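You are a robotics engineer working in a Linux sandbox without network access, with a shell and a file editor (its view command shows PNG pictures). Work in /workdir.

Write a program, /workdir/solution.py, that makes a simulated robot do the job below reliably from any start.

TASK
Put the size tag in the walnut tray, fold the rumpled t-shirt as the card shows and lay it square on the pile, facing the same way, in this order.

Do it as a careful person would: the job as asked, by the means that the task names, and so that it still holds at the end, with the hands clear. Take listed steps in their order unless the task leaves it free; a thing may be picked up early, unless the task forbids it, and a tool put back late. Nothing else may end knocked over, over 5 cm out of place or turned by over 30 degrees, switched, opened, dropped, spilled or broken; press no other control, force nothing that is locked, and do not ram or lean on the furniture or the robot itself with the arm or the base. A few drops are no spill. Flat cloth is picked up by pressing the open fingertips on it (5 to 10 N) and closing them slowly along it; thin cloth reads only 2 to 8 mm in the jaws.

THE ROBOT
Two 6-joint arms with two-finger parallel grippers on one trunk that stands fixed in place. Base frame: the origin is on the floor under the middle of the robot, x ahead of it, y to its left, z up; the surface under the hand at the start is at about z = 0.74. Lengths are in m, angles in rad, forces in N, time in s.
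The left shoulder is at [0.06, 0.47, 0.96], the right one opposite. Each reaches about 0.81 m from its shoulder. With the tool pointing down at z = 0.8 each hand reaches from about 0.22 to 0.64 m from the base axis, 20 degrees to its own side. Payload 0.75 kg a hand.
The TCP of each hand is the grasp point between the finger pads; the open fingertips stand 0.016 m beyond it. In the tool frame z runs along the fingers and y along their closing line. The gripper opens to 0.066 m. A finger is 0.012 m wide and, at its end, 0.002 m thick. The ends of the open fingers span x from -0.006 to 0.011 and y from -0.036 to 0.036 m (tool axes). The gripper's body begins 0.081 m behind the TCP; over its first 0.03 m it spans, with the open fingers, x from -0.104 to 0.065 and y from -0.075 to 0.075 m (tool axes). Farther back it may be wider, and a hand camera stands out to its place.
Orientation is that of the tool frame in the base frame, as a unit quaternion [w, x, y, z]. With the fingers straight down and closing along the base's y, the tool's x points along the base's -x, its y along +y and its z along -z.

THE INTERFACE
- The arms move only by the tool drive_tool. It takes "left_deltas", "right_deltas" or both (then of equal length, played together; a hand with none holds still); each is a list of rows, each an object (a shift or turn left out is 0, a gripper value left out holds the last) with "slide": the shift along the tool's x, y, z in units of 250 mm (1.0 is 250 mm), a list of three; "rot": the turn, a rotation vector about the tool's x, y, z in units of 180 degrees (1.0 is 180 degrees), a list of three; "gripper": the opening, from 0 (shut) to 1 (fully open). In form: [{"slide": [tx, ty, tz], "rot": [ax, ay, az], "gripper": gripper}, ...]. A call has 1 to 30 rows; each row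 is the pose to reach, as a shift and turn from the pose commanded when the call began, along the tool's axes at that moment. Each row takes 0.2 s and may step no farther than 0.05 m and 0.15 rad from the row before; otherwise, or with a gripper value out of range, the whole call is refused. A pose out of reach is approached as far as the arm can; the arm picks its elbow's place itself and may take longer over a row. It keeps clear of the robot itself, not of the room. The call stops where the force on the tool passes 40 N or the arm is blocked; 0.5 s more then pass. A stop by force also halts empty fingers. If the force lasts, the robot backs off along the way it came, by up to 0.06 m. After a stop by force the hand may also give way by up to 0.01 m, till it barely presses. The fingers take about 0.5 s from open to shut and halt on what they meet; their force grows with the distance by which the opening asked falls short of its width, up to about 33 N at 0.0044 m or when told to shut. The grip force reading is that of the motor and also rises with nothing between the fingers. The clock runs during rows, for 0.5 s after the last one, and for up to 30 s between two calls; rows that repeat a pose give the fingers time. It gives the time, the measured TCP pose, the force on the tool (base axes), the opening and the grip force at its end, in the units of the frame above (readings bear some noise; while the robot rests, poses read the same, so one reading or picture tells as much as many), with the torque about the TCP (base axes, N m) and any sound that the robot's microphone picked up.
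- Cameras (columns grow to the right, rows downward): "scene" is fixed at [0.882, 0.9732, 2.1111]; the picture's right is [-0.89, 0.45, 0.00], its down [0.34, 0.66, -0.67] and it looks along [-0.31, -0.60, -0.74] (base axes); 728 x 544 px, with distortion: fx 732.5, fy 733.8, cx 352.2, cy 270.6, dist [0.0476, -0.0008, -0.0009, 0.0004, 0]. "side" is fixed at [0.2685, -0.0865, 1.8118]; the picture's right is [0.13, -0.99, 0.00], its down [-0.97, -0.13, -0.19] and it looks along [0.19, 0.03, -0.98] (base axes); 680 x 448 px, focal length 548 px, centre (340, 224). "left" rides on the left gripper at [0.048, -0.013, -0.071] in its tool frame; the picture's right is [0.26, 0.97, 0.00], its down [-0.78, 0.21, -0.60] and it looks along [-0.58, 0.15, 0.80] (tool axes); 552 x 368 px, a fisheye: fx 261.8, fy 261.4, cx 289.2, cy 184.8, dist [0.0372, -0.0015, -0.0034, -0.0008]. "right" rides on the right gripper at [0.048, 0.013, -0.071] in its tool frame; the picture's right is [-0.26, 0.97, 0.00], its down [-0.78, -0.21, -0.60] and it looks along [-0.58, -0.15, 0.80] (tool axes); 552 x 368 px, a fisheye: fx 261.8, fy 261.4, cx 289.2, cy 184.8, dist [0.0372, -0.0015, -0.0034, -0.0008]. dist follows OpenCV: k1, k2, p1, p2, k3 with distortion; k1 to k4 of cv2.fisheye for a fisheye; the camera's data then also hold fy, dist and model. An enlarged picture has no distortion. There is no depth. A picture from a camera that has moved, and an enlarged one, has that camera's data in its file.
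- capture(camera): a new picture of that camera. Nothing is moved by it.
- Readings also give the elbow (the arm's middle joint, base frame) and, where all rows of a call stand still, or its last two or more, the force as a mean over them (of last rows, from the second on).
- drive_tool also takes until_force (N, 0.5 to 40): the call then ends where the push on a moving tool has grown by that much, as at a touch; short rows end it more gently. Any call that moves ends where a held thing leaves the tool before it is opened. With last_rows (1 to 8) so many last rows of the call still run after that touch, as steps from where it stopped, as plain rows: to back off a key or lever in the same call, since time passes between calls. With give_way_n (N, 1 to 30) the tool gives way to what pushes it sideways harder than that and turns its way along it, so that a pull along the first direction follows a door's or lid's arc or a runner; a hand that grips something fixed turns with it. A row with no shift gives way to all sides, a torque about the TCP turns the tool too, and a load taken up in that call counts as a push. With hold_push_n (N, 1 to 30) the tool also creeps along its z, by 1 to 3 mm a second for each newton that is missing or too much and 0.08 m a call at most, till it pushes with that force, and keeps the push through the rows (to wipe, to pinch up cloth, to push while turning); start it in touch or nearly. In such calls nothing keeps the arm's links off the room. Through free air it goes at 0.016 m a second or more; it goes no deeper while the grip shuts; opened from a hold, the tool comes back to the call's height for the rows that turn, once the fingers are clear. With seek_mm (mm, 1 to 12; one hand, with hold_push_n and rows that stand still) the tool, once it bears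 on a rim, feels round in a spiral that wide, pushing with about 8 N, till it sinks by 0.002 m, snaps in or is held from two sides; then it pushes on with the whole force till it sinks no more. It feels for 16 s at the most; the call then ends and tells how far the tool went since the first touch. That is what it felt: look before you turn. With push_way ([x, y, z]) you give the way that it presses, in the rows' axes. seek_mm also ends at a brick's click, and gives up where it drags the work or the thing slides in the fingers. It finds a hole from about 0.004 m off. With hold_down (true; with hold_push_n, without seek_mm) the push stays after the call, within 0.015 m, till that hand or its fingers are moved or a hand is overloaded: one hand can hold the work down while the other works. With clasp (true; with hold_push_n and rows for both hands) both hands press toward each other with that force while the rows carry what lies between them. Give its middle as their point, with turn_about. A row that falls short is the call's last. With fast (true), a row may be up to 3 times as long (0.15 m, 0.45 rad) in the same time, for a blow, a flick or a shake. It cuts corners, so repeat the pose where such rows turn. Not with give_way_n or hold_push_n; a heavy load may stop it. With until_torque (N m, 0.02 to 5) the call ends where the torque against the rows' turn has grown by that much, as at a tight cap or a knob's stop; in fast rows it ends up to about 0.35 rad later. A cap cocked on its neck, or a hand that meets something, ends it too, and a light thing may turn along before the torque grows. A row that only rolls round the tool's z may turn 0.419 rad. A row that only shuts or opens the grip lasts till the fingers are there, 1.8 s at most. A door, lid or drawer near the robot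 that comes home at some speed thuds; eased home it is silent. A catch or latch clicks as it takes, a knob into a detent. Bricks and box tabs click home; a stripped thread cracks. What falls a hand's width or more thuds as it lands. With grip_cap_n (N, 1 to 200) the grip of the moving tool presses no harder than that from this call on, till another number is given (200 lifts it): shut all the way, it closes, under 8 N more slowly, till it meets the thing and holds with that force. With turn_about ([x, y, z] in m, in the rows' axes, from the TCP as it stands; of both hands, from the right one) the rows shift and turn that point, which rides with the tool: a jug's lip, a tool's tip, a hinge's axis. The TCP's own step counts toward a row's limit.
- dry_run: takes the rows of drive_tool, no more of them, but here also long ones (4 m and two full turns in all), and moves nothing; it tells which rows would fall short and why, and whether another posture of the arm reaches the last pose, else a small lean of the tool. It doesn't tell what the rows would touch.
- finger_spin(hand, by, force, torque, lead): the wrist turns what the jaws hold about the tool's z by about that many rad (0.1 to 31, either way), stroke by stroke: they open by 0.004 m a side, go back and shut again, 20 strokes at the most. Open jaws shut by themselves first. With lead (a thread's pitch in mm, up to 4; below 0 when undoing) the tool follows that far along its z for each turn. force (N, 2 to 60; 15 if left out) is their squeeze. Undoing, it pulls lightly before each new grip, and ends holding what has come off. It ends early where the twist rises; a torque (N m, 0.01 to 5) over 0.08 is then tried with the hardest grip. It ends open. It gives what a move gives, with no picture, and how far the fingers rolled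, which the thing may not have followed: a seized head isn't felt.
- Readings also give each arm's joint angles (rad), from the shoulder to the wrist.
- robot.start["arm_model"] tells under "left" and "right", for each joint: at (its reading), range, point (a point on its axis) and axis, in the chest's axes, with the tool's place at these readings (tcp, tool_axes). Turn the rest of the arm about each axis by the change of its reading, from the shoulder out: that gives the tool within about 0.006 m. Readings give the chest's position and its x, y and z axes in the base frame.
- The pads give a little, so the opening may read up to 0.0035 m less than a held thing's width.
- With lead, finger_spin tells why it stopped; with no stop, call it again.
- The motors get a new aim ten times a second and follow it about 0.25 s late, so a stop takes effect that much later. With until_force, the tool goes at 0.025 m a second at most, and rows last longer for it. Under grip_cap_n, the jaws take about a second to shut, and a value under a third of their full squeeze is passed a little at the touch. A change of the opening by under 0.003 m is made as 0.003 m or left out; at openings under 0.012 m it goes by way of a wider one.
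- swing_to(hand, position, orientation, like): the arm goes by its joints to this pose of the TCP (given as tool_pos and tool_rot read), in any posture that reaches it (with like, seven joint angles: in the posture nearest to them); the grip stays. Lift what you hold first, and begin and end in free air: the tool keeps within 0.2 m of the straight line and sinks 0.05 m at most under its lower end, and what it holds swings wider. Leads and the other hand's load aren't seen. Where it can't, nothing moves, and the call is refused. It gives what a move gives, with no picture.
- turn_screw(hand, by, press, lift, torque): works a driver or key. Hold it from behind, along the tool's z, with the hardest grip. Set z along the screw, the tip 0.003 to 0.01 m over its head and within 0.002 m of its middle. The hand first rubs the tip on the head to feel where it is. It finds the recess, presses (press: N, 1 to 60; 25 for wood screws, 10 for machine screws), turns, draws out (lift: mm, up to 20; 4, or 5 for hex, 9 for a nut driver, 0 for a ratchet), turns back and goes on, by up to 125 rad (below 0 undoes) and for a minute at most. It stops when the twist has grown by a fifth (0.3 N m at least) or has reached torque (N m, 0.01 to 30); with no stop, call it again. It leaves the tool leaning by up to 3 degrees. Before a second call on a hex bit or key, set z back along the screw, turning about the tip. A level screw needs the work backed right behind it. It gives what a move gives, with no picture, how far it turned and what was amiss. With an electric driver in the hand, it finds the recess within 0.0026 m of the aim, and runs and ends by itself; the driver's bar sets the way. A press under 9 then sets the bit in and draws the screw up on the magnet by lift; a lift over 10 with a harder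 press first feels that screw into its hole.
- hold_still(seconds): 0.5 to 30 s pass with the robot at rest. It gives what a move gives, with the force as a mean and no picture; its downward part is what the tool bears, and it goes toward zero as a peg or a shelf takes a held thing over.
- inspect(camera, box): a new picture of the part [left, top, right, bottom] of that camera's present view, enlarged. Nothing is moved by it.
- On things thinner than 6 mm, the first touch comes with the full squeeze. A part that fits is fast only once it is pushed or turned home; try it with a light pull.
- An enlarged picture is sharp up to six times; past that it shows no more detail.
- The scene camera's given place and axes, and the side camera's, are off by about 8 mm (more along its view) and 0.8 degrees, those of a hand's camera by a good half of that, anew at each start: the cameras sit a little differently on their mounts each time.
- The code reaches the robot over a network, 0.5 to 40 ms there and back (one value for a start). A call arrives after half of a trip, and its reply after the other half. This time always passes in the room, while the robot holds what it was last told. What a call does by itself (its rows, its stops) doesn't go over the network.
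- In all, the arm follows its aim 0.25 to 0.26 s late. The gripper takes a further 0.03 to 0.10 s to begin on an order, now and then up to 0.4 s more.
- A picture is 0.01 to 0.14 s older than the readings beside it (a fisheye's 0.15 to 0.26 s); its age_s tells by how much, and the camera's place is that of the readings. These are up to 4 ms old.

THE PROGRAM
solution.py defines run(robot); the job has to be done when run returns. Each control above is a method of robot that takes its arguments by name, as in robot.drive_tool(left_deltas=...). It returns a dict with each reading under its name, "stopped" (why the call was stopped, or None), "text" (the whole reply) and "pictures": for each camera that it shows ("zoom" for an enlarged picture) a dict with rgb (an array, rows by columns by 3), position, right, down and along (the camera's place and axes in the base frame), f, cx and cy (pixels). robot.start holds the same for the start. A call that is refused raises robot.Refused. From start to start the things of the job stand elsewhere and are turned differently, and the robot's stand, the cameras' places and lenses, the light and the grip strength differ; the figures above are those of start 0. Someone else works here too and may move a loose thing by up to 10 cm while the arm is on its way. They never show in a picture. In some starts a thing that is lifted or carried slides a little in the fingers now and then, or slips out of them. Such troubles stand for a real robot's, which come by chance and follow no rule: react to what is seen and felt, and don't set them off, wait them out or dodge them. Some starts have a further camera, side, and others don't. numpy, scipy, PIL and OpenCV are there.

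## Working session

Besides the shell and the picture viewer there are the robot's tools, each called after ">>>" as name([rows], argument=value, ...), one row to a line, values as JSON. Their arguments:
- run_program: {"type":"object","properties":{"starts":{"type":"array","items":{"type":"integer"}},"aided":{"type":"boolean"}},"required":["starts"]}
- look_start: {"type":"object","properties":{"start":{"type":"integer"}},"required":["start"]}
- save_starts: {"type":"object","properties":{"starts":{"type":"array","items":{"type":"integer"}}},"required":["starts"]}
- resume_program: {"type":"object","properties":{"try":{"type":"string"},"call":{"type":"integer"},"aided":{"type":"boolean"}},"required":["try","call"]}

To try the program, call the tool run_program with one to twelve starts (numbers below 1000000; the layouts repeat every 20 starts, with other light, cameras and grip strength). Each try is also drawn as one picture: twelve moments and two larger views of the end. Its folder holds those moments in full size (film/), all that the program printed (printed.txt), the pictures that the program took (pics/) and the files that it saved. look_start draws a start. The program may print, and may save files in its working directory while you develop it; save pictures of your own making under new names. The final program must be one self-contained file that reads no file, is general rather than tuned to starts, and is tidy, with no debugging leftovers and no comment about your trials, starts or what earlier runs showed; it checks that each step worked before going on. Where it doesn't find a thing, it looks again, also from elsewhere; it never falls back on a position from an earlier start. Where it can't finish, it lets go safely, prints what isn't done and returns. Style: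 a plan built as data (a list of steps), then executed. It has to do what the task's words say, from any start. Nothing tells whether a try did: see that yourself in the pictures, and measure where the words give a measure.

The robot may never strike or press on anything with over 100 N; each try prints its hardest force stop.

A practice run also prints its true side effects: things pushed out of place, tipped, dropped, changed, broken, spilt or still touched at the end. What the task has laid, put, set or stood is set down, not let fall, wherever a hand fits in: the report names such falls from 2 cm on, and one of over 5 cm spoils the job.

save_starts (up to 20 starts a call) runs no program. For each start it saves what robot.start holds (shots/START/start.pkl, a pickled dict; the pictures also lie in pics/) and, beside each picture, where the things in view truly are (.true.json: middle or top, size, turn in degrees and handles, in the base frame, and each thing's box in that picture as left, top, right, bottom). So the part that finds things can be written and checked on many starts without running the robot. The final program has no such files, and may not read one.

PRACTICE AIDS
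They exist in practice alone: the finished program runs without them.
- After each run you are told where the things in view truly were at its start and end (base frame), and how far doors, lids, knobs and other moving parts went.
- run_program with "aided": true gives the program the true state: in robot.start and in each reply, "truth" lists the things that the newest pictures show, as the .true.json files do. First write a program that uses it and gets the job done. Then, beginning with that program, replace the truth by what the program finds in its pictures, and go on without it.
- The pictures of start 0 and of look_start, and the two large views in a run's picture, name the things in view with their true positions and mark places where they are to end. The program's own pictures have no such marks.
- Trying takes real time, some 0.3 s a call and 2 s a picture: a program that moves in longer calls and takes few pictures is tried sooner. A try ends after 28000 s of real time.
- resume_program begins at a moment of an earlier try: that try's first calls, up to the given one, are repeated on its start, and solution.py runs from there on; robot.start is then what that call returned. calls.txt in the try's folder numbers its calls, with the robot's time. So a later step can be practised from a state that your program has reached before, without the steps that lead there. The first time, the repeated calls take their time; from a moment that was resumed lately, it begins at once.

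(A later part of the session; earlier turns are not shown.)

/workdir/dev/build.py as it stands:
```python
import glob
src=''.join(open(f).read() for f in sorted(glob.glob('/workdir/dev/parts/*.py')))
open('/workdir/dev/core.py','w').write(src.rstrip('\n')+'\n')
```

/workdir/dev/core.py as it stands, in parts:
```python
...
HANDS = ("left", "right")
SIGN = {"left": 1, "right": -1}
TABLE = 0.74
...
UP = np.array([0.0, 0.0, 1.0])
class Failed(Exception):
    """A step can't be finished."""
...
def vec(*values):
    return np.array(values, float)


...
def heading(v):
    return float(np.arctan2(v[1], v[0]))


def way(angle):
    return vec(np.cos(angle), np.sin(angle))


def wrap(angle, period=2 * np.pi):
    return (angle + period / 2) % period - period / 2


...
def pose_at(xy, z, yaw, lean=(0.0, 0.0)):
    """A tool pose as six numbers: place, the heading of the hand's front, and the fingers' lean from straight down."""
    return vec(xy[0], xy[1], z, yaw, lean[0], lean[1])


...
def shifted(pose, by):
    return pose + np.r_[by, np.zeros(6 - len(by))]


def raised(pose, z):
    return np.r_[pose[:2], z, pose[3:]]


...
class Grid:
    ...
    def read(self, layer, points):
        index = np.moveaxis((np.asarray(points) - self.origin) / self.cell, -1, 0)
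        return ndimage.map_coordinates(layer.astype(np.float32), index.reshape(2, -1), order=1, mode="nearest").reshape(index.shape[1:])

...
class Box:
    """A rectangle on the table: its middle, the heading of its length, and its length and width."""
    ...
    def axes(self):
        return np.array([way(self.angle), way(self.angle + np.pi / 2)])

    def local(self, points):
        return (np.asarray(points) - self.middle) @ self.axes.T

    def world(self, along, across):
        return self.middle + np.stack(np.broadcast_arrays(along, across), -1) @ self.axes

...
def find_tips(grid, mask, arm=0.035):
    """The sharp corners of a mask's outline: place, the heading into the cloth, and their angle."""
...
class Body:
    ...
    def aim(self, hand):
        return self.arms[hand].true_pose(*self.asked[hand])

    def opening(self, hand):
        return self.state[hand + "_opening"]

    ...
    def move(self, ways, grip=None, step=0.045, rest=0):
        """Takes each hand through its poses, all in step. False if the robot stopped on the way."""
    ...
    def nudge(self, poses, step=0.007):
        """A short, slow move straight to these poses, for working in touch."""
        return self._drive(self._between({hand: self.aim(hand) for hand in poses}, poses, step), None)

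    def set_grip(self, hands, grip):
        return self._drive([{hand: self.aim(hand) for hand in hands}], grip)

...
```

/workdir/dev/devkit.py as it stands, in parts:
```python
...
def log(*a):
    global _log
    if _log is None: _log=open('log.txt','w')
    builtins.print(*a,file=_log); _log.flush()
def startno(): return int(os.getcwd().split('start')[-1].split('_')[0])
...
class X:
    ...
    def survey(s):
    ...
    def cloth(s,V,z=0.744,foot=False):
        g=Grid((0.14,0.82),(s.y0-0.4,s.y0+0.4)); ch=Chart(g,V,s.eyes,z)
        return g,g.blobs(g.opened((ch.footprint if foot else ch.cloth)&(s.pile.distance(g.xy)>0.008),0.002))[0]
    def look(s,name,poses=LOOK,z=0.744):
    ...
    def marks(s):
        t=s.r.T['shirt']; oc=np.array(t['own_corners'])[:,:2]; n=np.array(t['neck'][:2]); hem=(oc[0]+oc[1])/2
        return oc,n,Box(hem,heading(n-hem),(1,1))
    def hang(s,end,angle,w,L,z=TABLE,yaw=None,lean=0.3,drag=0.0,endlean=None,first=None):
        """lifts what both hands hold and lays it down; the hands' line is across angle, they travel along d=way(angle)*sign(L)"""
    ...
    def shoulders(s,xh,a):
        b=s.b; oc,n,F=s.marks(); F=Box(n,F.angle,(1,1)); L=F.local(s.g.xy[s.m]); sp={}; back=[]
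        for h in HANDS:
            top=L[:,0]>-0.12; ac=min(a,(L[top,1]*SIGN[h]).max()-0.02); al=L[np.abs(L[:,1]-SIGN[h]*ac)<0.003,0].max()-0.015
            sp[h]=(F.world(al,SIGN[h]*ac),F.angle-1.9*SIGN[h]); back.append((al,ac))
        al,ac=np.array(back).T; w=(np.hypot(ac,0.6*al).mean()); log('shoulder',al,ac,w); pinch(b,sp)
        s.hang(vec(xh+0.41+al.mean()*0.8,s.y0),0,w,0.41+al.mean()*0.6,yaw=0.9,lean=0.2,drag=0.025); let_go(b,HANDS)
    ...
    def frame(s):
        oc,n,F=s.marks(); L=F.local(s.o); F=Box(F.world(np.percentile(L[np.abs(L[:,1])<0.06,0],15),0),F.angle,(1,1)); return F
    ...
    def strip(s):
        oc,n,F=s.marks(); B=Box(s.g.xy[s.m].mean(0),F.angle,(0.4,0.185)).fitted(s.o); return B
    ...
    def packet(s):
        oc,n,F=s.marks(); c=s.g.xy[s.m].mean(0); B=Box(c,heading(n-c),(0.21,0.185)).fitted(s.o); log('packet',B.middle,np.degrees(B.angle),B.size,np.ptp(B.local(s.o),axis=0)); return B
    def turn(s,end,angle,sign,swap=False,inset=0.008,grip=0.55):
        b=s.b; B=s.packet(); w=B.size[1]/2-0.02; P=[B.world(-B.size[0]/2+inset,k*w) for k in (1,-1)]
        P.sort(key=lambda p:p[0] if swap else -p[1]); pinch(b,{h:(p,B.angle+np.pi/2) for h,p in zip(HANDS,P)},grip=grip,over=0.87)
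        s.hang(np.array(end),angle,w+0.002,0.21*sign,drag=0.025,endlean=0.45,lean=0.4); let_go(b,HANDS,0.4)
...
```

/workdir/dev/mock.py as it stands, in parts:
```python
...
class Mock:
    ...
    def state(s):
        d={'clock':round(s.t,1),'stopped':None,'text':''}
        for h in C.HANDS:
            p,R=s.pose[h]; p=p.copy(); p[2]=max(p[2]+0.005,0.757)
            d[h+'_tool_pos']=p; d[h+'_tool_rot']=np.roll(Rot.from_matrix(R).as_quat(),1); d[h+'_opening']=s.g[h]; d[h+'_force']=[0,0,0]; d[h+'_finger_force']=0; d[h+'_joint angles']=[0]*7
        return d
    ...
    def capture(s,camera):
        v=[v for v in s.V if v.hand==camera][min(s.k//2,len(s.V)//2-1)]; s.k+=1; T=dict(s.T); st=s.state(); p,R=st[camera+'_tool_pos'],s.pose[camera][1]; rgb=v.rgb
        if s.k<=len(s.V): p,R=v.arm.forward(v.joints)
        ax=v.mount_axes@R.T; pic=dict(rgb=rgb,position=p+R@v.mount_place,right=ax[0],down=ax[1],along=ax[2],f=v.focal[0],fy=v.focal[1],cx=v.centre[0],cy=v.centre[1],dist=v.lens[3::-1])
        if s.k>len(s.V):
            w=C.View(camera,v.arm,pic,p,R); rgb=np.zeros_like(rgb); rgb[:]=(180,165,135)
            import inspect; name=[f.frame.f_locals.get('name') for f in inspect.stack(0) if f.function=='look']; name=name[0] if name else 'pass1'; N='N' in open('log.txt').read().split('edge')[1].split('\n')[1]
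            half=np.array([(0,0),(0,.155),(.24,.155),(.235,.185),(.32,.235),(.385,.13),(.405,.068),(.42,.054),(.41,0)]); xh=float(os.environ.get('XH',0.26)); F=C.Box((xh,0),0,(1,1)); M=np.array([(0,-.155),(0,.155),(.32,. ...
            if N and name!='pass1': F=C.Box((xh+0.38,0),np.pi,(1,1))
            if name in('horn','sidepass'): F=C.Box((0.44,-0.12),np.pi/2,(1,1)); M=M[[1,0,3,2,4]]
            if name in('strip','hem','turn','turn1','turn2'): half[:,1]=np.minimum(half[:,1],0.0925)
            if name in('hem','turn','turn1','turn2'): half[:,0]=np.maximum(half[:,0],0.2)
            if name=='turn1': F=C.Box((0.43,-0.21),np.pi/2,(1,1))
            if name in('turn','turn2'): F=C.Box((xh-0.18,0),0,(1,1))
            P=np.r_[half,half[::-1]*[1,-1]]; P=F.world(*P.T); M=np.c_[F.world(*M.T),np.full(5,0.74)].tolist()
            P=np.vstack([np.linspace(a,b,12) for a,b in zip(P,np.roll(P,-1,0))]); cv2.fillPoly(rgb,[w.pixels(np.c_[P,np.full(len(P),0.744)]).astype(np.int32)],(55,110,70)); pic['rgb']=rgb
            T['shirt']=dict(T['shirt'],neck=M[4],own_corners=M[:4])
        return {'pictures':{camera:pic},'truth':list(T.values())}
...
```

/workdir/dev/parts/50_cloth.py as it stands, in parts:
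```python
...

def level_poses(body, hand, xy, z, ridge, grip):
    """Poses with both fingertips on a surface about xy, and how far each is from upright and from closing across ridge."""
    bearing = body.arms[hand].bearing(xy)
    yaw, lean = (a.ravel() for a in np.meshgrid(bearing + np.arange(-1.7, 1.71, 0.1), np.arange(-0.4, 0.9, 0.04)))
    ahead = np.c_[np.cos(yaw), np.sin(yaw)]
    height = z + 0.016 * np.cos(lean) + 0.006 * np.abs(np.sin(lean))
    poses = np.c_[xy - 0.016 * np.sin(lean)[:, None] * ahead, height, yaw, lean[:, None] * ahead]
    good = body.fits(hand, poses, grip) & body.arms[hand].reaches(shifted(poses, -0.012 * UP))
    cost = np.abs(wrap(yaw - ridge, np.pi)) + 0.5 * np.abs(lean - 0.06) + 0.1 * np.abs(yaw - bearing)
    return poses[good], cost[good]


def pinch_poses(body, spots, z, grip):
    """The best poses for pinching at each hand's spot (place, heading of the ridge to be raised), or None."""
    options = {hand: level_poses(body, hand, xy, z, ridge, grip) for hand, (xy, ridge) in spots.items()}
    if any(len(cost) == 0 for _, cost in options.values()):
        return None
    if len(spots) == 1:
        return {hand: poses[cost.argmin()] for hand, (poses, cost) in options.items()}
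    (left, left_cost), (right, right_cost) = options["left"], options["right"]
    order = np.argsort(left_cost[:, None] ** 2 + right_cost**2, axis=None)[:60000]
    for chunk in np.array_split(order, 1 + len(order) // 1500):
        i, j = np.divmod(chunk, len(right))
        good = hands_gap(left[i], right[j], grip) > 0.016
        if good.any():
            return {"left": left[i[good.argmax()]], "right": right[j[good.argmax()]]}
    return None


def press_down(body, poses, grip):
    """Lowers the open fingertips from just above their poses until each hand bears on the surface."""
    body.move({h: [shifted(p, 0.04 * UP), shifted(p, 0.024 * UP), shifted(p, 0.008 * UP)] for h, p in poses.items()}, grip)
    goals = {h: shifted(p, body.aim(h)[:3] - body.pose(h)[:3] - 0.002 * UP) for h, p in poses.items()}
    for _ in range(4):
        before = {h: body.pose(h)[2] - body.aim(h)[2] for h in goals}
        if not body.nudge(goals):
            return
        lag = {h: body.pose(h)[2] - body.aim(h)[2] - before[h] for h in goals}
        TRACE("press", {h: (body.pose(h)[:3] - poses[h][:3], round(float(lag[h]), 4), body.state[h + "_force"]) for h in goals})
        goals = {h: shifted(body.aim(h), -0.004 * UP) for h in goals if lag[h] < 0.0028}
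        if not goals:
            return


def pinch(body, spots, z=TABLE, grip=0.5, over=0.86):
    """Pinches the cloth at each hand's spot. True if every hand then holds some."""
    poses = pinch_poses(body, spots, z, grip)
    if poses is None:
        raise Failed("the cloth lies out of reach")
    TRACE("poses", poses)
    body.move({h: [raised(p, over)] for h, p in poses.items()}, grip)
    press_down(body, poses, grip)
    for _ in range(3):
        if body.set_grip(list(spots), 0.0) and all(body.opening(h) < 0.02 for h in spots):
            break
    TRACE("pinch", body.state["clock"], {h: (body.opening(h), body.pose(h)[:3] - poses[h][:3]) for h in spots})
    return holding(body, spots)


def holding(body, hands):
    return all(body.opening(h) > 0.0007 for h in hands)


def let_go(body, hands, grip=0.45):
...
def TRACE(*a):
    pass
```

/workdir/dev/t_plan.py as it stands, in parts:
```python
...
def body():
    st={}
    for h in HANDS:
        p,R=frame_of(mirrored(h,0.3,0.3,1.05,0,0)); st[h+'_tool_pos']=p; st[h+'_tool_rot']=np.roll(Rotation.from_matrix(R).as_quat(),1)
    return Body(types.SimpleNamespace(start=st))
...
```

```bash
cd /workdir/dev; python3 - <<'E'
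import re
s=open('parts/50_cloth.py').read()
s=s.replace('''def level_poses(body, hand, xy, z, ridge, grip):
    """Poses with both fingertips on a surface about xy, and how far each is from upright and from closing across ridge."""
    bearing = body.arms[hand].bearing(xy)
    yaw, lean = (a.ravel() for a in np.meshgrid(bearing + np.arange(-1.7, 1.71, 0.1), np.arange(-0.4, 0.9, 0.04)))''','''def level_poses(body, hand, xy, z, ridge, grip, turning=0.0):
    """Poses with both fingertips on a surface about xy, and how far each is from upright and from closing across ridge."""
    bearing = body.arms[hand].bearing(xy)
    yaw, lean = (a.ravel() for a in np.meshgrid(bearing + np.arange(-2.4, 2.41, 0.1), np.arange(-0.72, 0.9, 0.04)))''')
s=s.replace('''0.5 * np.abs(lean - 0.06) + 0.1 * np.abs(yaw - bearing)
''','''0.5 * np.abs(lean) + 0.05 * np.abs(yaw - bearing)
    cost += np.maximum(np.abs(yaw + turning - bearing) - 2.2, 0)
''')
s=s.replace('def pinch_poses(body, spots, z, grip):','def pinch_poses(body, spots, z, grip, turning=0.0):').replace('level_poses(body, hand, xy, z, ridge, grip) for','level_poses(body, hand, xy, z, ridge, grip, turning) for')
a=s.index('def pinch(body'); b=s.index('def holding')
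s=s[:a]+'''def pinch(body, spots, z=TABLE, grip=0.5, over=0.86, turning=0.0):
    """Pinches the cloth at each hand's spot; a hand that comes up empty tries again, wider. True if all then hold."""
    poses = pinch_poses(body, spots, z, grip, turning)
    if poses is None:
        raise Failed("the cloth lies out of reach")
    TRACE("poses", poses)
    body.move({h: [raised(p, over)] for h, p in poses.items()}, grip)
    for wider in (0.0, 0.15, 0.3):
        press_down(body, poses, min(grip + wider, 1.0), 0.0028 + 0.015 * wider)
        for _ in range(3):
            if body.set_grip(list(poses), 0.0) and all(body.opening(h) < 0.02 for h in poses):
                break
        TRACE("pinch", body.state["clock"], {h: (body.opening(h), body.pose(h)[:3] - poses[h][:3]) for h in poses})
        poses = {h: p for h, p in poses.items() if not holding(body, [h])}
        if not poses:
            return True
        body.nudge({h: shifted(body.aim(h), 0.03 * UP) for h in poses}, 0.02)
    return False


def lay(body, end, angle, length, z=TABLE, stretch=0.003, span=None, drag=0.03, tilt=0.45, limit=0.66, low=0.02):
    """Lifts the edge that both hands hold till the cloth hangs free, and lays it out from end along angle."""
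    start = {h: body.aim(h) for h in HANDS}
    line = body.pose("left")[:2] - body.pose("right")[:2]
    turning = wrap(angle + np.pi / 2 - heading(line))
    half = np.linalg.norm(line) / 2
    span = half + stretch if span is None else span
    ahead, across = way(angle), way(angle + np.pi / 2)
    course = [(0.95 * length + drag, length + 0.045), (0.86 * length + drag, length - 0.015), (0.66 * length + 0.7 * drag, 0.62 * length + 0.01)]
    course += [(0.29 * length, 0.19 * length + 0.012), (0.146 * length, low + 0.017), (0, low)]
    course = [(min(out, (limit - end[0]) / ahead[0]), up) for out, up in course]
    first = (start["left"][:2] + start["right"][:2]) / 2
    top = (first + end + course[0][0] * ahead) / 2
    ways = {}
    for hand, pose in start.items():
        side = SIGN[hand]
        bearing = body.arms[hand].bearing(end + side * span * across)
        yaw = bearing + np.clip(pose[3] + turning - bearing, -2.3, 2.3)
        apart = -side * np.clip((0.13 - span) * 6, 0, 0.4)
        ways[hand] = [raised(pose, z + 0.07)]
        for part, rise in ((0.25, 0.55), (0.6, 0.85), (1.0, 1.0)):
            outward = way(heading(line) + part * turning)
            xy = first + part * (top - first) + side * (half + part * (span - half)) * outward
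            ways[hand].append(pose_at(xy, z + rise * (length + 0.06), pose[3] + part * (yaw - pose[3]), (1 - part) * pose[4:] + part * apart * outward))
        for out, up in course:
            lean = apart * across + tilt * ahead * max(0.4, 1 - out / length)
            ways[hand].append(pose_at(end + out * ahead + side * span * across, z + up, yaw, lean))
    done = body.move(ways)
    TRACE("laid", done, [body.opening(h) for h in HANDS], {h: body.pose(h) - ways[h][-1] for h in HANDS})
    return done


'''+s[b:]
s=s.replace('def press_down(body, poses, grip):','def press_down(body, poses, grip, firm=0.0028):').replace('if lag[h] < 0.0028}','if lag[h] < firm}')
open('parts/50_cloth.py','w').write(s)
E
python3 build.py
cat > /workdir/solution.py <<'E'
import sys; sys.path.insert(0,'/workdir/dev')
from devkit import *
class U(X):
    def release(s,d,wipe,grip=0.35):
        b=s.b
        if wipe:
            b.set_grip(HANDS,grip); b.move({h:[shifted(b.aim(h),np.r_[wipe*d,0.003])] for h in HANDS},step=0.02)
        let_go(b,HANDS,grip if wipe else 0.45)
    def p1(s,xh):
        g,m=s.cloth(s.V,foot=True); tips=find_tips(g,m); log('tips',tips)
        l,r=max(((l,r) for l in tips for r in tips if l[0][1]-r[0][1]>0.08),key=lambda p:p[0][0][1]-p[1][0][1]-1.5*(p[0][0][0]+p[1][0][0])-0.05*(p[0][2]+p[1][2]))
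        pinch(s.b,{h:(t[0]+0.012*way(t[1]),t[1]) for h,t in zip(HANDS,(l,r))},grip=0.55,over=0.88)
        s.hang(vec(xh,s.y0),0,0.155,-0.39,yaw=0.8); let_go(s.b,HANDS)
    def spread(s,xs,a,P):
        b=s.b; oc,n,F=s.marks(); F=Box(n,F.angle,(1,1)); L=F.local(s.g.xy[s.m]); sp={}; back=[]
        for h in HANDS:
            k=SIGN[h]*np.sign(F.axes[1,1]); top=L[:,0]>-0.12; ac=min(a,(L[top,1]*k).max()-0.02); al=L[np.abs(L[:,1]-k*ac)<0.003,0].max()-0.015
            sp[h]=(F.world(al,k*ac),F.angle-1.9*k); back.append((al,ac))
        al,ac=np.array(back).T; w=(np.hypot(ac,0.6*al).mean()); log('shoulder',al,ac,w); pinch(b,sp)
        lay(b,vec(xs,s.y0),0,0.375,span=w+P['t']/2,drag=0.015,tilt=P['tilt']*0.6,limit=s.limit); s.release(vec(-1,0),P['wipe']*0.6)
    def line_ends(s,F,w,hem,top):
        L=F.local(s.g.xy[s.m]); u=L[np.abs(L[:,1]-w)<0.004,0]; return F.world(u.min()+hem,w),F.world(u.max()-top,w)
    def fold1(s,xn,P,f=0.095):
        b=s.b; oc,n,F=s.marks(); k=np.sign(F.axes[1,1])
        for hem in (0.022,0.035,0.05,0.065):
            a,c=s.line_ends(F,k*f,hem,0.016); sp={'left':(a,F.angle),'right':(c,F.angle)}
            if a[0]<s.limit-0.01 and pinch_poses(b,{'left':sp['left']},TABLE,P['g'],1.57): break
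        log('fold1',hem,a,c); pinch(b,sp,grip=P['g'],turning=1.57)
        lay(b,vec(xn,s.y0),0,0.3,stretch=P['t'],drag=0.02,tilt=P['tilt'],limit=s.limit); s.release(vec(-1,0),P['wipe'])
    def fold2(s,P,W=0.188):
        b=s.b; o=s.o; ys=np.linspace(np.percentile(o[:,1],22),np.percentile(o[:,1],78),25); xs=[o[np.abs(o[:,1]-y)<0.004,0].min() for y in ys]; m,c=np.polyfit(ys,xs,1); y=ys.mean()
        F=Box((m*y+c,y),heading((-m,-1)),(1,1)); a,t=s.line_ends(F,W,0.022,0.016); log('fold2',np.degrees(F.angle),np.round(np.array(xs)-m*ys-c,3)[::4],a,t,'neck w',F.local(s.marks()[1]))
        pinch(b,{'left':(a,F.angle),'right':(t,F.angle)},grip=P['g']); d=F.axes[1]; Wy={}; H={'left':P['H'],'right':0.16}; D=np.linalg.norm(a-t)
        for h,p in (('left',a),('right',t)):
            q=b.aim(h); Wy[h]=[]
            for f,down in ((0.25,0),(0.6,0),(1,0),(0.6,1),(0.25,1),(0,1)):
                dh=f*(0.16-P['H'])*1.3; shrink=(D-np.sqrt(D*D-dh*dh))/2
                Wy[h].append(pose_at(p-d*(f*H[h]*0.85+(0.012 if down and f else 0)-(0.012*P['tilt']/0.45 if not f else 0)*-1)-SIGN[h]*F.axes[0]*(P['t']-shrink),0.76+f*H[h],q[3],q[4:]-(d*P['tilt']*0.7*(1-f) if down else 0)))
        b.move(Wy,step=0.035); log('laid2',[b.opening(h) for h in HANDS],{h:b.pose(h)-Wy[h][-1] for h in HANDS}); s.release(d,P['wipe'])
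    def mid(s,xn,P,Ln=0.227):
        b=s.b; B=s.strip(); L=B.local(s.o); hi=L[:,0].max(); log('strip',B.middle,np.degrees(B.angle),B.size,np.ptp(L,axis=0),'neck',B.local(s.marks()[1])); w=B.size[1]/2-0.02
        pinch(b,{h:(B.world(hi-Ln,SIGN[h]*w),B.angle+np.pi/2) for h in HANDS},grip=P['g']+0.05,turning=1.57)
        lay(b,vec(xn,s.y0),0,0.215,stretch=P['t']/2,tilt=P['tilt'],limit=s.limit,low=0.024); s.release(vec(-1,0),P['wipe']*0.7,0.4)
    def again(s,xn,P):
        b=s.b; B=s.packet(); w=B.size[1]/2-0.02
        pinch(b,{h:(B.world(-B.size[0]/2+P['in'],SIGN[h]*w),B.angle+np.pi/2) for h in HANDS},grip=0.65)
        lay(b,vec(xn,s.y0),0,0.21,stretch=P['t']/2,tilt=P['tilt'],limit=s.limit,low=0.024); s.release(vec(-1,0),P['wipe']*0.7,0.4)
@guarded
def run(r):
    K=startno(); x=U(r); x.survey(); x.y0={11:0.04,1:0.06,18:-0.04,0:-0.04,6:-0.02,19:-0.02}.get(K%20,0.0); x.limit={8:0.625,7:0.62,6:0.635,11:0.645}.get(K%20,0.68)
    base=dict(a=0.125,t=0.003,tilt=0.45,wipe=0.03,g=0.5,H=0.16,kind='U'); base['in']=0.014
    P=dict(base,**{13:{},33:dict(wipe=0),53:dict(wipe=0,tilt=0),8:dict(H=0.09),28:dict(g=0.35,t=0.0),7:dict(a=0.14,t=0.007),9:dict(H=0.09,g=0.65),19:dict(a=0.11,tilt=0.7,wipe=0),11:dict(t=0.007,tilt=0),18:dict(g=0.35,tilt=0.7,H=0.09),73:dict(kind='F'),38:dict(kind='F')}[K]); log(P)
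    xn=max(0.3,x.edge+0.025)
    x.p1(0.265); x.look('pass1')
    if P['kind']=='U':
        x.spread(max(0.285,x.edge+0.012),P['a'],P); x.look('spread'); x.fold1(xn,P); x.look('fold1'); x.fold2(P); x.look('strip'); x.mid(xn,P); x.look('packet',z=0.752); x.again(xn+0.02,P); x.look('again',z=0.752)
    else:
        x.shoulders(0.255,0.125); x.look('shoulders'); F=x.frame(); x.side(F,'left'); x.look('left'); x.side(F,'right'); x.look('strip'); x.hem(); x.look('hem',z=0.752)
        x.turn((0.43,x.y0),-np.pi/2,1,inset=0.014,grip=0.65); x.look('turn1',z=0.752); x.turn((xn,x.y0),0,-1,swap=True,inset=0.014,grip=0.65); x.look('turn2',z=0.752)
E
python3 - <<'E'
s=open('/workdir/dev/mock.py').read()
a=s.index("            if N and name"); b=s.index("            P=np.r_[half")
s=s[:a]+'''            side=None
            if name=='spread': F=C.Box((0.655,0),np.pi,(1,1))
            if name in('fold1','strip') and 'U' in open('log.txt').read().split('edge')[1].split('\\n')[1]: F=C.Box((0.39,0.2),-np.pi/2,(1,1))
            if name in('strip','hem','packet','again','turn1','turn2'): half[:,1]=np.minimum(half[:,1],0.0925)
            if name in('hem','packet','again','turn1','turn2'): half[:,0]=np.maximum(half[:,0],0.2)
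            if name=='turn1': F=C.Box((0.43,-0.21),np.pi/2,(1,1))
            if name in('packet','again','turn2'): F=C.Box((0.1,0),0,(1,1))
'''+s[b:]
s=s.replace("P=np.r_[half,half[::-1]*[1,-1]]; P=F","P=np.r_[half,half[::-1]*[1,-1]]; P[:,1]=np.maximum(P[:,1],-0.0925 if name=='fold1' else -1); P=F")
open('/workdir/dev/mock.py','w').write(s)
E
cd /workdir/dev; python3 mock.py 015_start13 13 6000 | grep -v ^press | cut -c1-300; for k in 19 18 73; do python3 mock.py 015_start13 $k 600 | grep -A12 "CRASH\|calls"| grep -v ^press | cut -c1-200 | tail -8; done
```

```text
calls 83 t 140.50000000000003
edge 0.20700000000000007 t 15.5
{'a': 0.125, 't': 0.003, 'tilt': 0.45, 'wipe': 0.03, 'g': 0.5, 'H': 0.16, 'kind': 'U', 'in': 0.014}
tips [(array([ 0.492 , -0.0313]), 1.9040923732110833, np.float64(1.461581307625324)), (array([0.5672, 0.112 ]), -3.0635375877892517, np.float64(1.9830434397728793)), (array([0.5219, 0.1819]), -1.820413680440757, np.float64(1.4155449913301328)), (array([0.464 , 0.1599]), -0.8988090137743893, np.float
poses {'left': array([ 0.3972,  0.1344,  0.756 , -1.1831,  0.    , -0.    ]), 'right': array([ 0.4903, -0.0264,  0.757 ,  1.9104, -0.1466,  0.4149])}
pinch 21.8 {'left': (0.003, array([ 0.0001,  0.0001, -0.0005])), 'right': (0.003, array([-0.    ,  0.    ,  0.0004]))}
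hung True [0.003, 0.003] {'left': array([0., 0., 0., 0., 0., 0.]), 'right': array([ 0.,  0.,  0., -0.,  0., -0.])}
== pass1 t 36.2 own [[0.26, -0.155, 0.74], [0.26, 0.155, 0.74], [0.5800000000000001, 0.235, 0.74], [0.5800000000000001, -0.235, 0.74]] neck [0.6699999999999999, 0.0, 0.74] open 0.18 top 0.843
shoulder [-0.037 -0.035] [0.125 0.125] 0.1268538906078857
poses {'left': array([ 0.6299,  0.134 ,  0.7564, -1.242 ,  0.2067, -0.6057]), 'right': array([ 0.6317, -0.1345,  0.7562,  1.2404,  0.2206,  0.6432])}
pinch 42.4 {'left': (0.003, array([ 0.0001,  0.    , -0.0067])), 'right': (0.003, array([0.    , 0.    , 0.0015]))}
laid True [0.003, 0.003] {'left': array([ 0.,  0.,  0., -0., -0.,  0.]), 'right': array([ 0.,  0.,  0., -0., -0., -0.])}
== spread t 56.8 own [[0.655, 0.155, 0.74], [0.655, -0.155, 0.74], [0.33499999999999996, -0.23499999999999996, 0.74], [0.3350000000000001, 0.23500000000000001, 0.74]] neck [0.24500000000000005, 5.021051876504148e-17, 0.74] open 0.18 top 0.843
fold1 0.022 [0.634 0.095] [0.274 0.095]
poses {'left': array([ 0.6245,  0.0958,  0.7564, -0.0787,  0.638 , -0.0503]), 'right': array([0.2715, 0.0947, 0.7568, 0.1087, 0.1591, 0.0174])}
pinch 63.5 {'left': (0.003, array([0.0001, 0.0002, 0.0084])), 'right': (0.003, array([ 0.    , -0.    ,  0.0007]))}
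laid True [0.003, 0.003] {'left': array([-0.  , -0.  ,  0.  ,  0.  ,  0.06,  0.  ]), 'right': array([ 0., -0., -0.,  0., -0., -0.])}
== fold1 t 82.7 own [[0.23500000000000001, 0.2, 0.74], [0.545, 0.2, 0.74], [0.625, -0.12, 0.74], [0.15500000000000005, -0.12, 0.74]] neck [0.39, -0.20999999999999996, 0.74] open 0.18 top 0.843
fold2 -89.69353033754106 [ 0.001  0.001 -0.001 -0.001 -0.     0.     0.   ] [0.4857 0.178 ] [ 0.4876 -0.182 ] neck w [0.2185 0.0903]
poses {'left': array([ 0.4857,  0.178 ,  0.756 , -1.6013, -0.    , -0.    ]), 'right': array([ 0.4876, -0.182 ,  0.756 ,  1.5928, -0.    ,  0.    ])}
pinch 88.0 {'left': (0.003, array([ 0.0001,  0.0001, -0.0006])), 'right': (0.003, array([-0.    , -0.    ,  0.0013]))}
laid2 [0.003, 0.003] {'left': array([ 0., -0.,  0.,  0.,  0.,  0.]), 'right': array([ 0., -0., -0.,  0.,  0.,  0.])}
== strip t 98.5 own [[0.23500000000000001, 0.2, 0.74], [0.545, 0.2, 0.74], [0.625, -0.12, 0.74], [0.15500000000000005, -0.12, 0.74]] neck [0.39, -0.20999999999999996, 0.74] open 0.18 top 0.843
strip [ 0.3912 -0.008 ] -89.64648592580531 [0.4151 0.1846] [0.4229 0.1886] neck [ 0.202  -0.0024]
poses {'left': array([ 0.4609,  0.0055,  0.7568, -0.1561,  0.1581, -0.0249]), 'right': array([ 0.3132,  0.0044,  0.7571, -0.0288,  0.3599, -0.0104])}
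pinch 106.0 {'left': (0.003, array([0.    , 0.    , 0.0013])), 'right': (0.003, array([ 0.    , -0.    ,  0.0003]))}
laid True [0.003, 0.003] {'left': array([ 0., -0.,  0.,  0., -0.,  0.]), 'right': array([ 0., -0., -0.,  0., -0., -0.])}
== packet t 123.3 own [[0.09999999999999999, -0.155, 0.74], [0.10000000000000002, 0.155, 0.74], [0.42000000000000004, 0.235, 0.74], [0.42000000000000004, -0.235, 0.74]] neck [0.51, 0.0, 0.74] open 0.18 top 0.843
packet [ 0.4081 -0.001 ] 0.11109944757882875 [0.2125 0.1899] [0.2199 0.1922]
poses {'left': array([ 0.3159,  0.0794,  0.7571, -1.5977, -0.0097, -0.3599]), 'right': array([ 0.3161, -0.0817,  0.7571,  1.5945, -0.0085,  0.3599])}
pinch 128.8 {'left': (0.003, array([ 0.0001, -0.    , -0.0027])), 'right': (0.003, array([-0.    ,  0.    ,  0.0004]))}
laid True [0.003, 0.003] {'left': array([ 0.  , -0.  ,  0.  ,  0.  , -0.  , -0.06]), 'right': array([ 0.  , -0.  , -0.  ,  0.  ,  0.06,  0.06])}
== again t 140.5 own [[0.09999999999999999, -0.155, 0.74], [0.10000000000000002, 0.155, 0.74], [0.42000000000000004, 0.235, 0.74], [0.42000000000000004, -0.235, 0.74]] neck [0.51, 0.0, 0.74] open 0.18 top 0.843
real 42

calls 74 t 133.60000000000005
([ 0.0001, -0.    , -0.0027]), 0.0033, [0, 0, 0]), 'right': (array([-0.    ,  0.    ,  0.0004]), 0.004, [0, 0, 0])}
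pinch 123.1 {'left': (0.003, array([ 0.0001, -0.    , -0.0027])), 'right': (0.003, array([-0.    ,  0.    ,  0.0004]))}
laid True [0.003, 0.003] {'left': array([ 0.  , -0.  , -0.  ,  0.  , -0.  , -0.06]), 'right': array([-0.  , -0.  ,  0.  ,  0.  , -0.06,  0.06])}
== again t 133.6 own [[0.09999999999999999, -0.155, 0.74], [0.10000000000000002, 0.155, 0.74], [0.42000000000000004, 0.235, 0.74], [0.42000000000000004, -0.235, 0.74]] neck [0.51, 0.0, 0.74] open 0.18
real 21

calls 84 t 143.00000000000003
eft': (array([ 0.0001, -0.    , -0.0027]), 0.0033, [0, 0, 0]), 'right': (array([-0.    ,  0.    ,  0.0004]), 0.004, [0, 0, 0])}
pinch 130.7 {'left': (0.003, array([ 0.0001, -0.    , -0.0027])), 'right': (0.003, array([-0.    ,  0.    ,  0.0004]))}
laid True [0.003, 0.003] {'left': array([ 0.  , -0.  ,  0.  ,  0.  , -0.  , -0.12]), 'right': array([ 0., -0.,  0.,  0., -0., -0.])}
== again t 143.0 own [[0.09999999999999999, -0.155, 0.74], [0.10000000000000002, 0.155, 0.74], [0.42000000000000004, 0.235, 0.74], [0.42000000000000004, -0.235, 0.74]] neck [0.51, 0.0, 0.74] open 0.18
real 20

calls 85 t 147.29999999999998
  ,  0.0008]), 0.0028, [0, 0, 0])}
pinch 134.8 {'left': (0.003, array([0.0001, 0.0001, 0.0044])), 'right': (0.003, array([ 0.    , -0.    ,  0.0008]))}
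hung True [0.003, 0.003] {'left': array([ 0.0001, -0.    ,  0.0008,  0.0001, -0.0596,  0.0599]), 'right': array([ 0.  , -0.  , -0.  , -0.  , -0.  , -0.06])}
== turn2 t 147.3 own [[0.09999999999999999, -0.155, 0.74], [0.10000000000000002, 0.155, 0.74], [0.42000000000000004, 0.235, 0.74], [0.42000000000000004, -0.235, 0.74]] neck [0.51, 0.0, 0.74] open 0.18
real 21
```

```bash
cd /workdir; python3 - <<'E'
s=open('solution.py').read()
s=s.replace("-(0.012*P['tilt']/0.45 if not f else 0)*-1)","+(0 if f else 0.006))")
open('solution.py','w').write(s)
E
cd dev; python3 mock.py 015_start13 8 300 | tail -4 | cut -c1-200
```

```text
.  , -0.  , -0.06]), 'right': array([ 0.  , -0.  , -0.  , -0.  ,  0.06,  0.06])}
== again t 140.1 own [[0.09999999999999999, -0.155, 0.74], [0.10000000000000002, 0.155, 0.74], [0.42000000000000004, 0.235, 0.74], [0.42000000000000004, -0.235, 0.74]] neck [0.51, 0.0, 0.74] open 0.18
real 16
```

>>> run_program(starts=[13,33,53,8,28,7,9,19,11,18,73,38], aided=true)

```text
start 13: the program ran to its end; ended at 202 s after 146 calls; force stops 2, the hardest at 48 N; side effects: none; picture: runs/018_start13/film.png
truly, at the start (base frame, m): size tag middle [0.394, -0.37, 0.791], turned -67.0 degrees; walnut tray top [0.341, 0.335, 0.745], turned -58.0 degrees; rumpled green t-shirt middle [0.482, 0.085, 0.773], its own corners (two of the hem, then the upper outer ends) [[0.461, -0.008, 0.742], [0.379, 0.149, 0.745], [0.454, 0.147, 0.741], [0.493, 0.066, 0.741]], the middle of its top edge [0.476, 0.152, 0.742], 18% lying open; folded green t-shirt middle [0.419, -0.367, 0.771], turned -72.0 degrees; walnut tray middle [0.341, 0.335, 0.751], turned -58.0 degrees; folded green t-shirt middle [0.428, -0.357, 0.75], turned -74.0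 degrees
truly, at the end (base frame, m): size tag middle [0.394, -0.37, 0.791], turned -67.0 degrees; walnut tray top [0.341, 0.335, 0.745], turned -58.0 degrees; rumpled green t-shirt middle [0.446, 0.063, 0.761], its own corners (two of the hem, then the upper outer ends) [[0.409, 0.178, 0.742], [0.428, 0.051, 0.742], [0.467, -0.047, 0.741], [0.467, 0.132, 0.741]], the middle of its top edge [0.548, 0.001, 0.742], 32% lying open; folded green t-shirt middle [0.419, -0.367, 0.771], turned -72.0 degrees; walnut tray middle [0.341, 0.335, 0.751], turned -58.0 degrees; folded green t-shirt middle [0.428, -0.357, 0.75], turned -74.0 degrees

start 33: the program ran to its end; ended at 191 s after 120 calls; force stops 0; side effects: none; picture: runs/018_start33/film.png
truly, at the start (base frame, m): size tag middle [0.394, -0.37, 0.791], turned -67.0 degrees; walnut tray top [0.341, 0.335, 0.745], turned -58.0 degrees; rumpled green t-shirt middle [0.482, 0.085, 0.773], its own corners (two of the hem, then the upper outer ends) [[0.461, -0.008, 0.742], [0.379, 0.149, 0.745], [0.454, 0.147, 0.741], [0.493, 0.066, 0.741]], the middle of its top edge [0.476, 0.152, 0.742], 18% lying open; walnut tray middle [0.341, 0.335, 0.751], turned -58.0 degrees; folded green t-shirt middle [0.419, -0.367, 0.771], turned -72.0 degrees; folded green t-shirt middle [0.428, -0.357, 0.75], turned -74.0 degrees
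truly, at the end (base frame, m): size tag middle [0.394, -0.37, 0.791], turned -67.0 degrees; walnut tray top [0.341, 0.335, 0.745], turned -58.0 degrees; rumpled green t-shirt middle [0.44, -0.005, 0.755], its own corners (two of the hem, then the upper outer ends) [[0.464, 0.092, 0.749], [0.443, -0.13, 0.751], [0.528, -0.182, 0.75], [0.501, 0.082, 0.743]], the middle of its top edge [0.529, -0.003, 0.742], 41% lying open; folded green t-shirt middle [0.419, -0.367, 0.771], turned -72.0 degrees; folded green t-shirt middle [0.428, -0.357, 0.75], turned -74.0 degrees; walnut tray middle [0.341, 0.335, 0.751], turned -58.0 degrees

start 53: the program ran to its end; ended at 180 s after 121 calls; force stops 1, the hardest at 40 N; side effects: none; picture: runs/018_start53/film.png
truly, at the start (base frame, m): size tag middle [0.394, -0.37, 0.791], turned -67.0 degrees; walnut tray top [0.34, 0.335, 0.745], turned -58.0 degrees; rumpled green t-shirt middle [0.482, 0.085, 0.773], its own corners (two of the hem, then the upper outer ends) [[0.461, -0.007, 0.742], [0.379, 0.149, 0.745], [0.454, 0.147, 0.741], [0.493, 0.066, 0.741]], the middle of its top edge [0.476, 0.152, 0.742], 18% lying open; walnut tray middle [0.34, 0.335, 0.751], turned -58.0 degrees; folded green t-shirt middle [0.419, -0.367, 0.771], turned -72.0 degrees; folded green t-shirt middle [0.428, -0.356, 0.75], turned -74.0 degrees
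truly, at the end (base frame, m): size tag middle [0.394, -0.37, 0.791], turned -67.0 degrees; walnut tray top [0.34, 0.335, 0.745], turned -58.0 degrees; rumpled green t-shirt middle [0.427, 0.029, 0.756], its own corners (two of the hem, then the upper outer ends) [[0.438, 0.11, 0.752], [0.359, -0.122, 0.745], [0.452, -0.082, 0.741], [0.496, 0.146, 0.741]], the middle of its top edge [0.51, 0.013, 0.755], 38% lying open; folded green t-shirt middle [0.419, -0.367, 0.771], turned -72.0 degrees; walnut tray middle [0.34, 0.335, 0.751], turned -58.0 degrees; folded green t-shirt middle [0.428, -0.356, 0.75], turned -74.0 degrees

start 8: the program ran to its end; ended at 191 s after 126 calls; force stops 1, the hardest at 40 N; side effects: none; picture: runs/018_start8/film.png
truly, at the start (base frame, m): size tag middle [0.501, -0.35, 0.791], turned -86.0 degrees; walnut tray top [0.351, 0.353, 0.745], turned -79.0 degrees; rumpled green t-shirt middle [0.443, 0.085, 0.773], its own corners (two of the hem, then the upper outer ends) [[0.364, 0.033, 0.742], [0.412, 0.203, 0.745], [0.465, 0.15, 0.741], [0.437, 0.064, 0.741]], the middle of its top edge [0.484, 0.139, 0.742], 18% lying open; walnut tray middle [0.351, 0.353, 0.751], turned -79.0 degrees; folded green t-shirt middle [0.525, -0.356, 0.771], turned -91.0 degrees; folded green t-shirt middle [0.536, -0.354, 0.75], turned -94.0 degrees; folding card middle [0.743, 0.002, 0.873], turned -81.0 degrees
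truly, at the end (base frame, m): size tag middle [0.501, -0.35, 0.791], turned -86.0 degrees; walnut tray top [0.351, 0.353, 0.745], turned -79.0 degrees; rumpled green t-shirt middle [0.428, -0.004, 0.754], its own corners (two of the hem, then the upper outer ends) [[0.495, 0.115, 0.742], [0.49, -0.131, 0.746], [0.489, -0.076, 0.752], [0.508, 0.046, 0.748]], the middle of its top edge [0.548, -0.008, 0.75], 36% lying open; folded green t-shirt middle [0.525, -0.356, 0.771], turned -91.0 degrees; folded green t-shirt middle [0.536, -0.354, 0.75], turned -94.0 degrees; walnut tray middle [0.351, 0.353, 0.751], turned -79.0 degrees; folding card middle [0.743, 0.002, 0.873], turned -81.0 degrees

start 28: the program ran to its end; ended at 202 s after 138 calls; force stops 2, the hardest at 45 N; side effects: none; picture: runs/018_start28/film.png
truly, at the start (base frame, m): size tag middle [0.501, -0.35, 0.791], turned -86.0 degrees; walnut tray top [0.351, 0.353, 0.745], turned -79.0 degrees; rumpled green t-shirt middle [0.443, 0.085, 0.773], its own corners (two of the hem, then the upper outer ends) [[0.364, 0.033, 0.742], [0.412, 0.203, 0.745], [0.465, 0.15, 0.741], [0.437, 0.065, 0.741]], the middle of its top edge [0.484, 0.139, 0.742], 18% lying open; walnut tray middle [0.351, 0.353, 0.751], turned -79.0 degrees; folded green t-shirt middle [0.526, -0.356, 0.771], turned -91.0 degrees; folded green t-shirt middle [0.536, -0.354, 0.75], turned -94.0 degrees
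truly, at the end (base frame, m): size tag middle [0.501, -0.35, 0.791], turned -86.0 degrees; walnut tray top [0.351, 0.353, 0.745], turned -79.0 degrees; rumpled green t-shirt middle [0.457, 0.058, 0.767], its own corners (two of the hem, then the upper outer ends) [[0.459, 0.112, 0.757], [0.416, 0.028, 0.752], [0.464, 0.009, 0.741], [0.501, 0.065, 0.786]], the middle of its top edge [0.555, 0.053, 0.745], 25% lying open; folded green t-shirt middle [0.526, -0.356, 0.771], turned -91.0 degrees; folded green t-shirt middle [0.536, -0.354, 0.75], turned -94.0 degrees; folding card middle [0.743, 0.003, 0.873], turned -81.0 degrees; walnut tray middle [0.351, 0.353, 0.751], turned -79.0 degrees

start 7: the program ran to its end; ended at 204 s after 146 calls; force stops 4, the hardest at 48 N; side effects: none; picture: runs/018_start7/film.png
truly, at the start (base frame, m): size tag middle [0.484, -0.407, 0.791], turned -59.0 degrees; walnut tray top [0.416, 0.365, 0.745], turned -57.0 degrees; rumpled green t-shirt middle [0.49, 0.068, 0.773], its own corners (two of the hem, then the upper outer ends) [[0.425, -0.001, 0.742], [0.433, 0.175, 0.745], [0.496, 0.136, 0.741], [0.489, 0.046, 0.741]], the middle of its top edge [0.518, 0.129, 0.742], 18% lying open; folded green t-shirt middle [0.509, -0.4, 0.771], turned -63.0 degrees; folded green t-shirt middle [0.515, -0.396, 0.75], turned -66.0 degrees; walnut tray middle [0.416, 0.365, 0.751], turned -57.0 degrees
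truly, at the end (base frame, m): size tag middle [0.484, -0.407, 0.791], turned -59.0 degrees; walnut tray top [0.416, 0.365, 0.745], turned -57.0 degrees; rumpled green t-shirt middle [0.438, -0.075, 0.762], its own corners (two of the hem, then the upper outer ends) [[0.374, -0.05, 0.746], [0.446, -0.157, 0.741], [0.446, -0.15, 0.744], [0.431, 0.108, 0.75]], the middle of its top edge [0.53, -0.095, 0.742], 32% lying open; walnut tray middle [0.416, 0.365, 0.751], turned -57.0 degrees; folded green t-shirt middle [0.509, -0.4, 0.771], turned -63.0 degrees; folded green t-shirt middle [0.515, -0.396, 0.75], turned -66.0 degrees; folding card middle [0.745, 0.013, 0.873], turned -102.0 degrees

start 9: the program ran to its end; ended at 200 s after 140 calls; force stops 3, the hardest at 42 N; side effects: none; picture: runs/018_start9/film.png
truly, at the start (base frame, m): size tag middle [0.524, -0.396, 0.791], turned -105.0 degrees; walnut tray top [0.559, 0.411, 0.745], turned -56.0 degrees; rumpled green t-shirt middle [0.578, 0.055, 0.773], its own corners (two of the hem, then the upper outer ends) [[0.523, -0.022, 0.742], [0.508, 0.155, 0.745], [0.576, 0.124, 0.741], [0.58, 0.034, 0.741]], the middle of its top edge [0.598, 0.12, 0.742], 18% lying open; folded green t-shirt middle [0.546, -0.409, 0.771], turned -110.0 degrees; folded green t-shirt middle [0.555, -0.406, 0.75], turned -113.0 degrees
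truly, at the end (base frame, m): size tag middle [0.524, -0.396, 0.791], turned -105.0 degrees; walnut tray top [0.559, 0.411, 0.745], turned -56.0 degrees; rumpled green t-shirt middle [0.44, -0.013, 0.751], its own corners (two of the hem, then the upper outer ends) [[0.416, 0.12, 0.75], [0.472, -0.076, 0.755], [0.544, -0.1, 0.742], [0.488, 0.064, 0.741]], the middle of its top edge [0.569, -0.019, 0.749], 46% lying open; folded green t-shirt middle [0.546, -0.409, 0.771], turned -110.0 degrees; folded green t-shirt middle [0.555, -0.406, 0.75], turned -113.0 degrees; walnut tray middle [0.559, 0.411, 0.751], turned -56.0 degrees

start 19: the program ran to its end; ended at 186 s after 121 calls; force stops 0; side effects: none; picture: runs/018_start19/film.png
truly, at the start (base frame, m): size tag middle [0.489, -0.399, 0.791], turned -88.0 degrees; walnut tray top [0.429, 0.316, 0.745], turned -91.0 degrees; rumpled green t-shirt middle [0.527, -0.002, 0.773], its own corners (two of the hem, then the upper outer ends) [[0.48, -0.084, 0.742], [0.447, 0.09, 0.745], [0.518, 0.066, 0.741], [0.531, -0.023, 0.741]], the middle of its top edge [0.54, 0.064, 0.742], 18% lying open; walnut tray middle [0.429, 0.316, 0.751], turned -91.0 degrees; folded green t-shirt middle [0.514, -0.405, 0.771], turned -92.0 degrees; folded green t-shirt middle [0.524, -0.404, 0.75], turned -95.0 degrees
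truly, at the end (base frame, m): size tag middle [0.489, -0.399, 0.791], turned -88.0 degrees; walnut tray top [0.429, 0.316, 0.745], turned -91.0 degrees; rumpled green t-shirt middle [0.479, -0.007, 0.764], its own corners (two of the hem, then the upper outer ends) [[0.492, 0.117, 0.757], [0.502, -0.116, 0.768], [0.455, -0.094, 0.741], [0.487, 0.053, 0.741]], the middle of its top edge [0.484, -0.016, 0.745], 29% lying open; walnut tray middle [0.429, 0.316, 0.751], turned -91.0 degrees; folded green t-shirt middle [0.514, -0.405, 0.771], turned -92.0 degrees; folded green t-shirt middle [0.524, -0.404, 0.75], turned -95.0 degrees

start 11: the program ran to its end; ended at 193 s after 122 calls; force stops 0; side effects: none; picture: runs/018_start11/film.png
truly, at the start (base frame, m): size tag middle [0.372, -0.328, 0.791], turned -113.0 degrees; walnut tray top [0.424, 0.411, 0.745], turned -88.0 degrees; rumpled green t-shirt middle [0.397, 0.12, 0.773], its own corners (two of the hem, then the upper outer ends) [[0.319, 0.065, 0.742], [0.363, 0.236, 0.745], [0.417, 0.185, 0.741], [0.392, 0.099, 0.741]], the middle of its top edge [0.436, 0.174, 0.742], 18% lying open; walnut tray middle [0.424, 0.411, 0.751], turned -88.0 degrees; folded green t-shirt middle [0.391, -0.344, 0.771], turned -117.0 degrees; folded green t-shirt middle [0.4, -0.34, 0.75], turned -120.0 degrees
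truly, at the end (base frame, m): size tag middle [0.372, -0.328, 0.791], turned -113.0 degrees; walnut tray top [0.424, 0.411, 0.745], turned -88.0 degrees; rumpled green t-shirt middle [0.395, 0.043, 0.754], its own corners (two of the hem, then the upper outer ends) [[0.471, 0.144, 0.742], [0.429, -0.052, 0.741], [0.435, -0.025, 0.751], [0.437, 0.146, 0.746]], the middle of its top edge [0.489, 0.031, 0.751], 39% lying open; folded green t-shirt middle [0.391, -0.344, 0.771], turned -117.0 degrees; walnut tray middle [0.424, 0.411, 0.751], turned -88.0 degrees; folded green t-shirt middle [0.4, -0.34, 0.75], turned -120.0 degrees; folding card middle [0.769, 0.013, 0.873], turned -101.0 degrees

start 18: the program ran to its end; ended at 196 s after 131 calls; force stops 0; side effects: none; picture: runs/018_start18/film.png
truly, at the start (base frame, m): size tag middle [0.459, -0.404, 0.791], turned -115.0 degrees; walnut tray top [0.346, 0.251, 0.745], turned -102.0 degrees; rumpled green t-shirt middle [0.386, -0.077, 0.773], its own corners (two of the hem, then the upper outer ends) [[0.356, -0.167, 0.742], [0.29, -0.003, 0.745], [0.364, -0.012, 0.741], [0.395, -0.097, 0.741]], the middle of its top edge [0.386, -0.01, 0.742], 18% lying open; folded green t-shirt middle [0.477, -0.421, 0.771], turned -120.0 degrees; folded green t-shirt middle [0.486, -0.418, 0.75], turned -123.0 degrees; walnut tray middle [0.346, 0.251, 0.751], turned -102.0 degrees
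truly, at the end (base frame, m): size tag middle [0.459, -0.404, 0.791], turned -115.0 degrees; walnut tray top [0.346, 0.251, 0.745], turned -102.0 degrees; rumpled green t-shirt middle [0.448, -0.03, 0.756], its own corners (two of the hem, then the upper outer ends) [[0.457, 0.106, 0.745], [0.421, -0.168, 0.745], [0.487, -0.183, 0.744], [0.5, 0.141, 0.746]], the middle of its top edge [0.568, -0.018, 0.742], 44% lying open; walnut tray middle [0.346, 0.251, 0.751], turned -102.0 degrees; folded green t-shirt middle [0.477, -0.421, 0.771], turned -120.0 degrees; folded green t-shirt middle [0.486, -0.418, 0.75], turned -123.0 degrees

start 73: the program ran to its end; ended at 136 s after 88 calls; force stops 0; side effects: shirt is still touched; picture: runs/018_start73/film.png
truly, at the start (base frame, m): size tag middle [0.394, -0.37, 0.791], turned -67.0 degrees; walnut tray top [0.34, 0.335, 0.745], turned -58.0 degrees; rumpled green t-shirt middle [0.482, 0.085, 0.773], its own corners (two of the hem, then the upper outer ends) [[0.461, -0.007, 0.742], [0.379, 0.149, 0.745], [0.454, 0.147, 0.741], [0.493, 0.066, 0.741]], the middle of its top edge [0.476, 0.152, 0.742], 18% lying open; walnut tray middle [0.34, 0.335, 0.751], turned -58.0 degrees; folded green t-shirt middle [0.419, -0.367, 0.771], turned -72.0 degrees; folded green t-shirt middle [0.428, -0.356, 0.75], turned -74.0 degrees
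truly, at the end (base frame, m): size tag middle [0.394, -0.37, 0.791], turned -67.0 degrees; walnut tray top [0.34, 0.335, 0.745], turned -58.0 degrees; rumpled green t-shirt middle [0.557, 0.013, 0.754], its own corners (two of the hem, then the upper outer ends) [[0.632, -0.02, 0.757], [0.64, 0.063, 0.767], [0.576, 0.039, 0.754], [0.557, -0.045, 0.752]], the middle of its top edge [0.67, 0.017, 0.742], 33% lying open; folding card middle [0.844, 0.036, 0.873], turned -84.0 degrees; walnut tray middle [0.34, 0.335, 0.751], turned -58.0 degrees; folded green t-shirt middle [0.428, -0.356, 0.75], turned -74.0 degrees; folded green t-shirt middle [0.419, -0.367, 0.771], turned -72.0 degrees
CRASH

start 38: the program ran to its end; ended at 80 s after 59 calls; force stops 0; side effects: shirt is still touched; picture: runs/018_start38/film.png
truly, at the start (base frame, m): size tag middle [0.459, -0.404, 0.791], turned -115.0 degrees; walnut tray top [0.346, 0.251, 0.745], turned -102.0 degrees; rumpled green t-shirt middle [0.386, -0.077, 0.773], its own corners (two of the hem, then the upper outer ends) [[0.356, -0.167, 0.742], [0.29, -0.003, 0.745], [0.364, -0.012, 0.741], [0.395, -0.097, 0.741]], the middle of its top edge [0.386, -0.01, 0.742], 18% lying open; walnut tray middle [0.346, 0.251, 0.751], turned -102.0 degrees; folded green t-shirt middle [0.477, -0.421, 0.771], turned -120.0 degrees; folded green t-shirt middle [0.486, -0.418, 0.75], turned -123.0 degrees
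truly, at the end (base frame, m): size tag middle [0.459, -0.404, 0.791], turned -115.0 degrees; walnut tray top [0.346, 0.251, 0.745], turned -102.0 degrees; rumpled green t-shirt middle [0.489, -0.041, 0.749], its own corners (two of the hem, then the upper outer ends) [[0.276, -0.182, 0.742], [0.302, 0.111, 0.754], [0.613, 0.119, 0.749], [0.569, -0.206, 0.749]], the middle of its top edge [0.607, -0.059, 0.742], 70% lying open; walnut tray middle [0.346, 0.251, 0.751], turned -102.0 degrees; folding card middle [0.816, -0.061, 0.873], turned -87.0 degrees
CRASH
```

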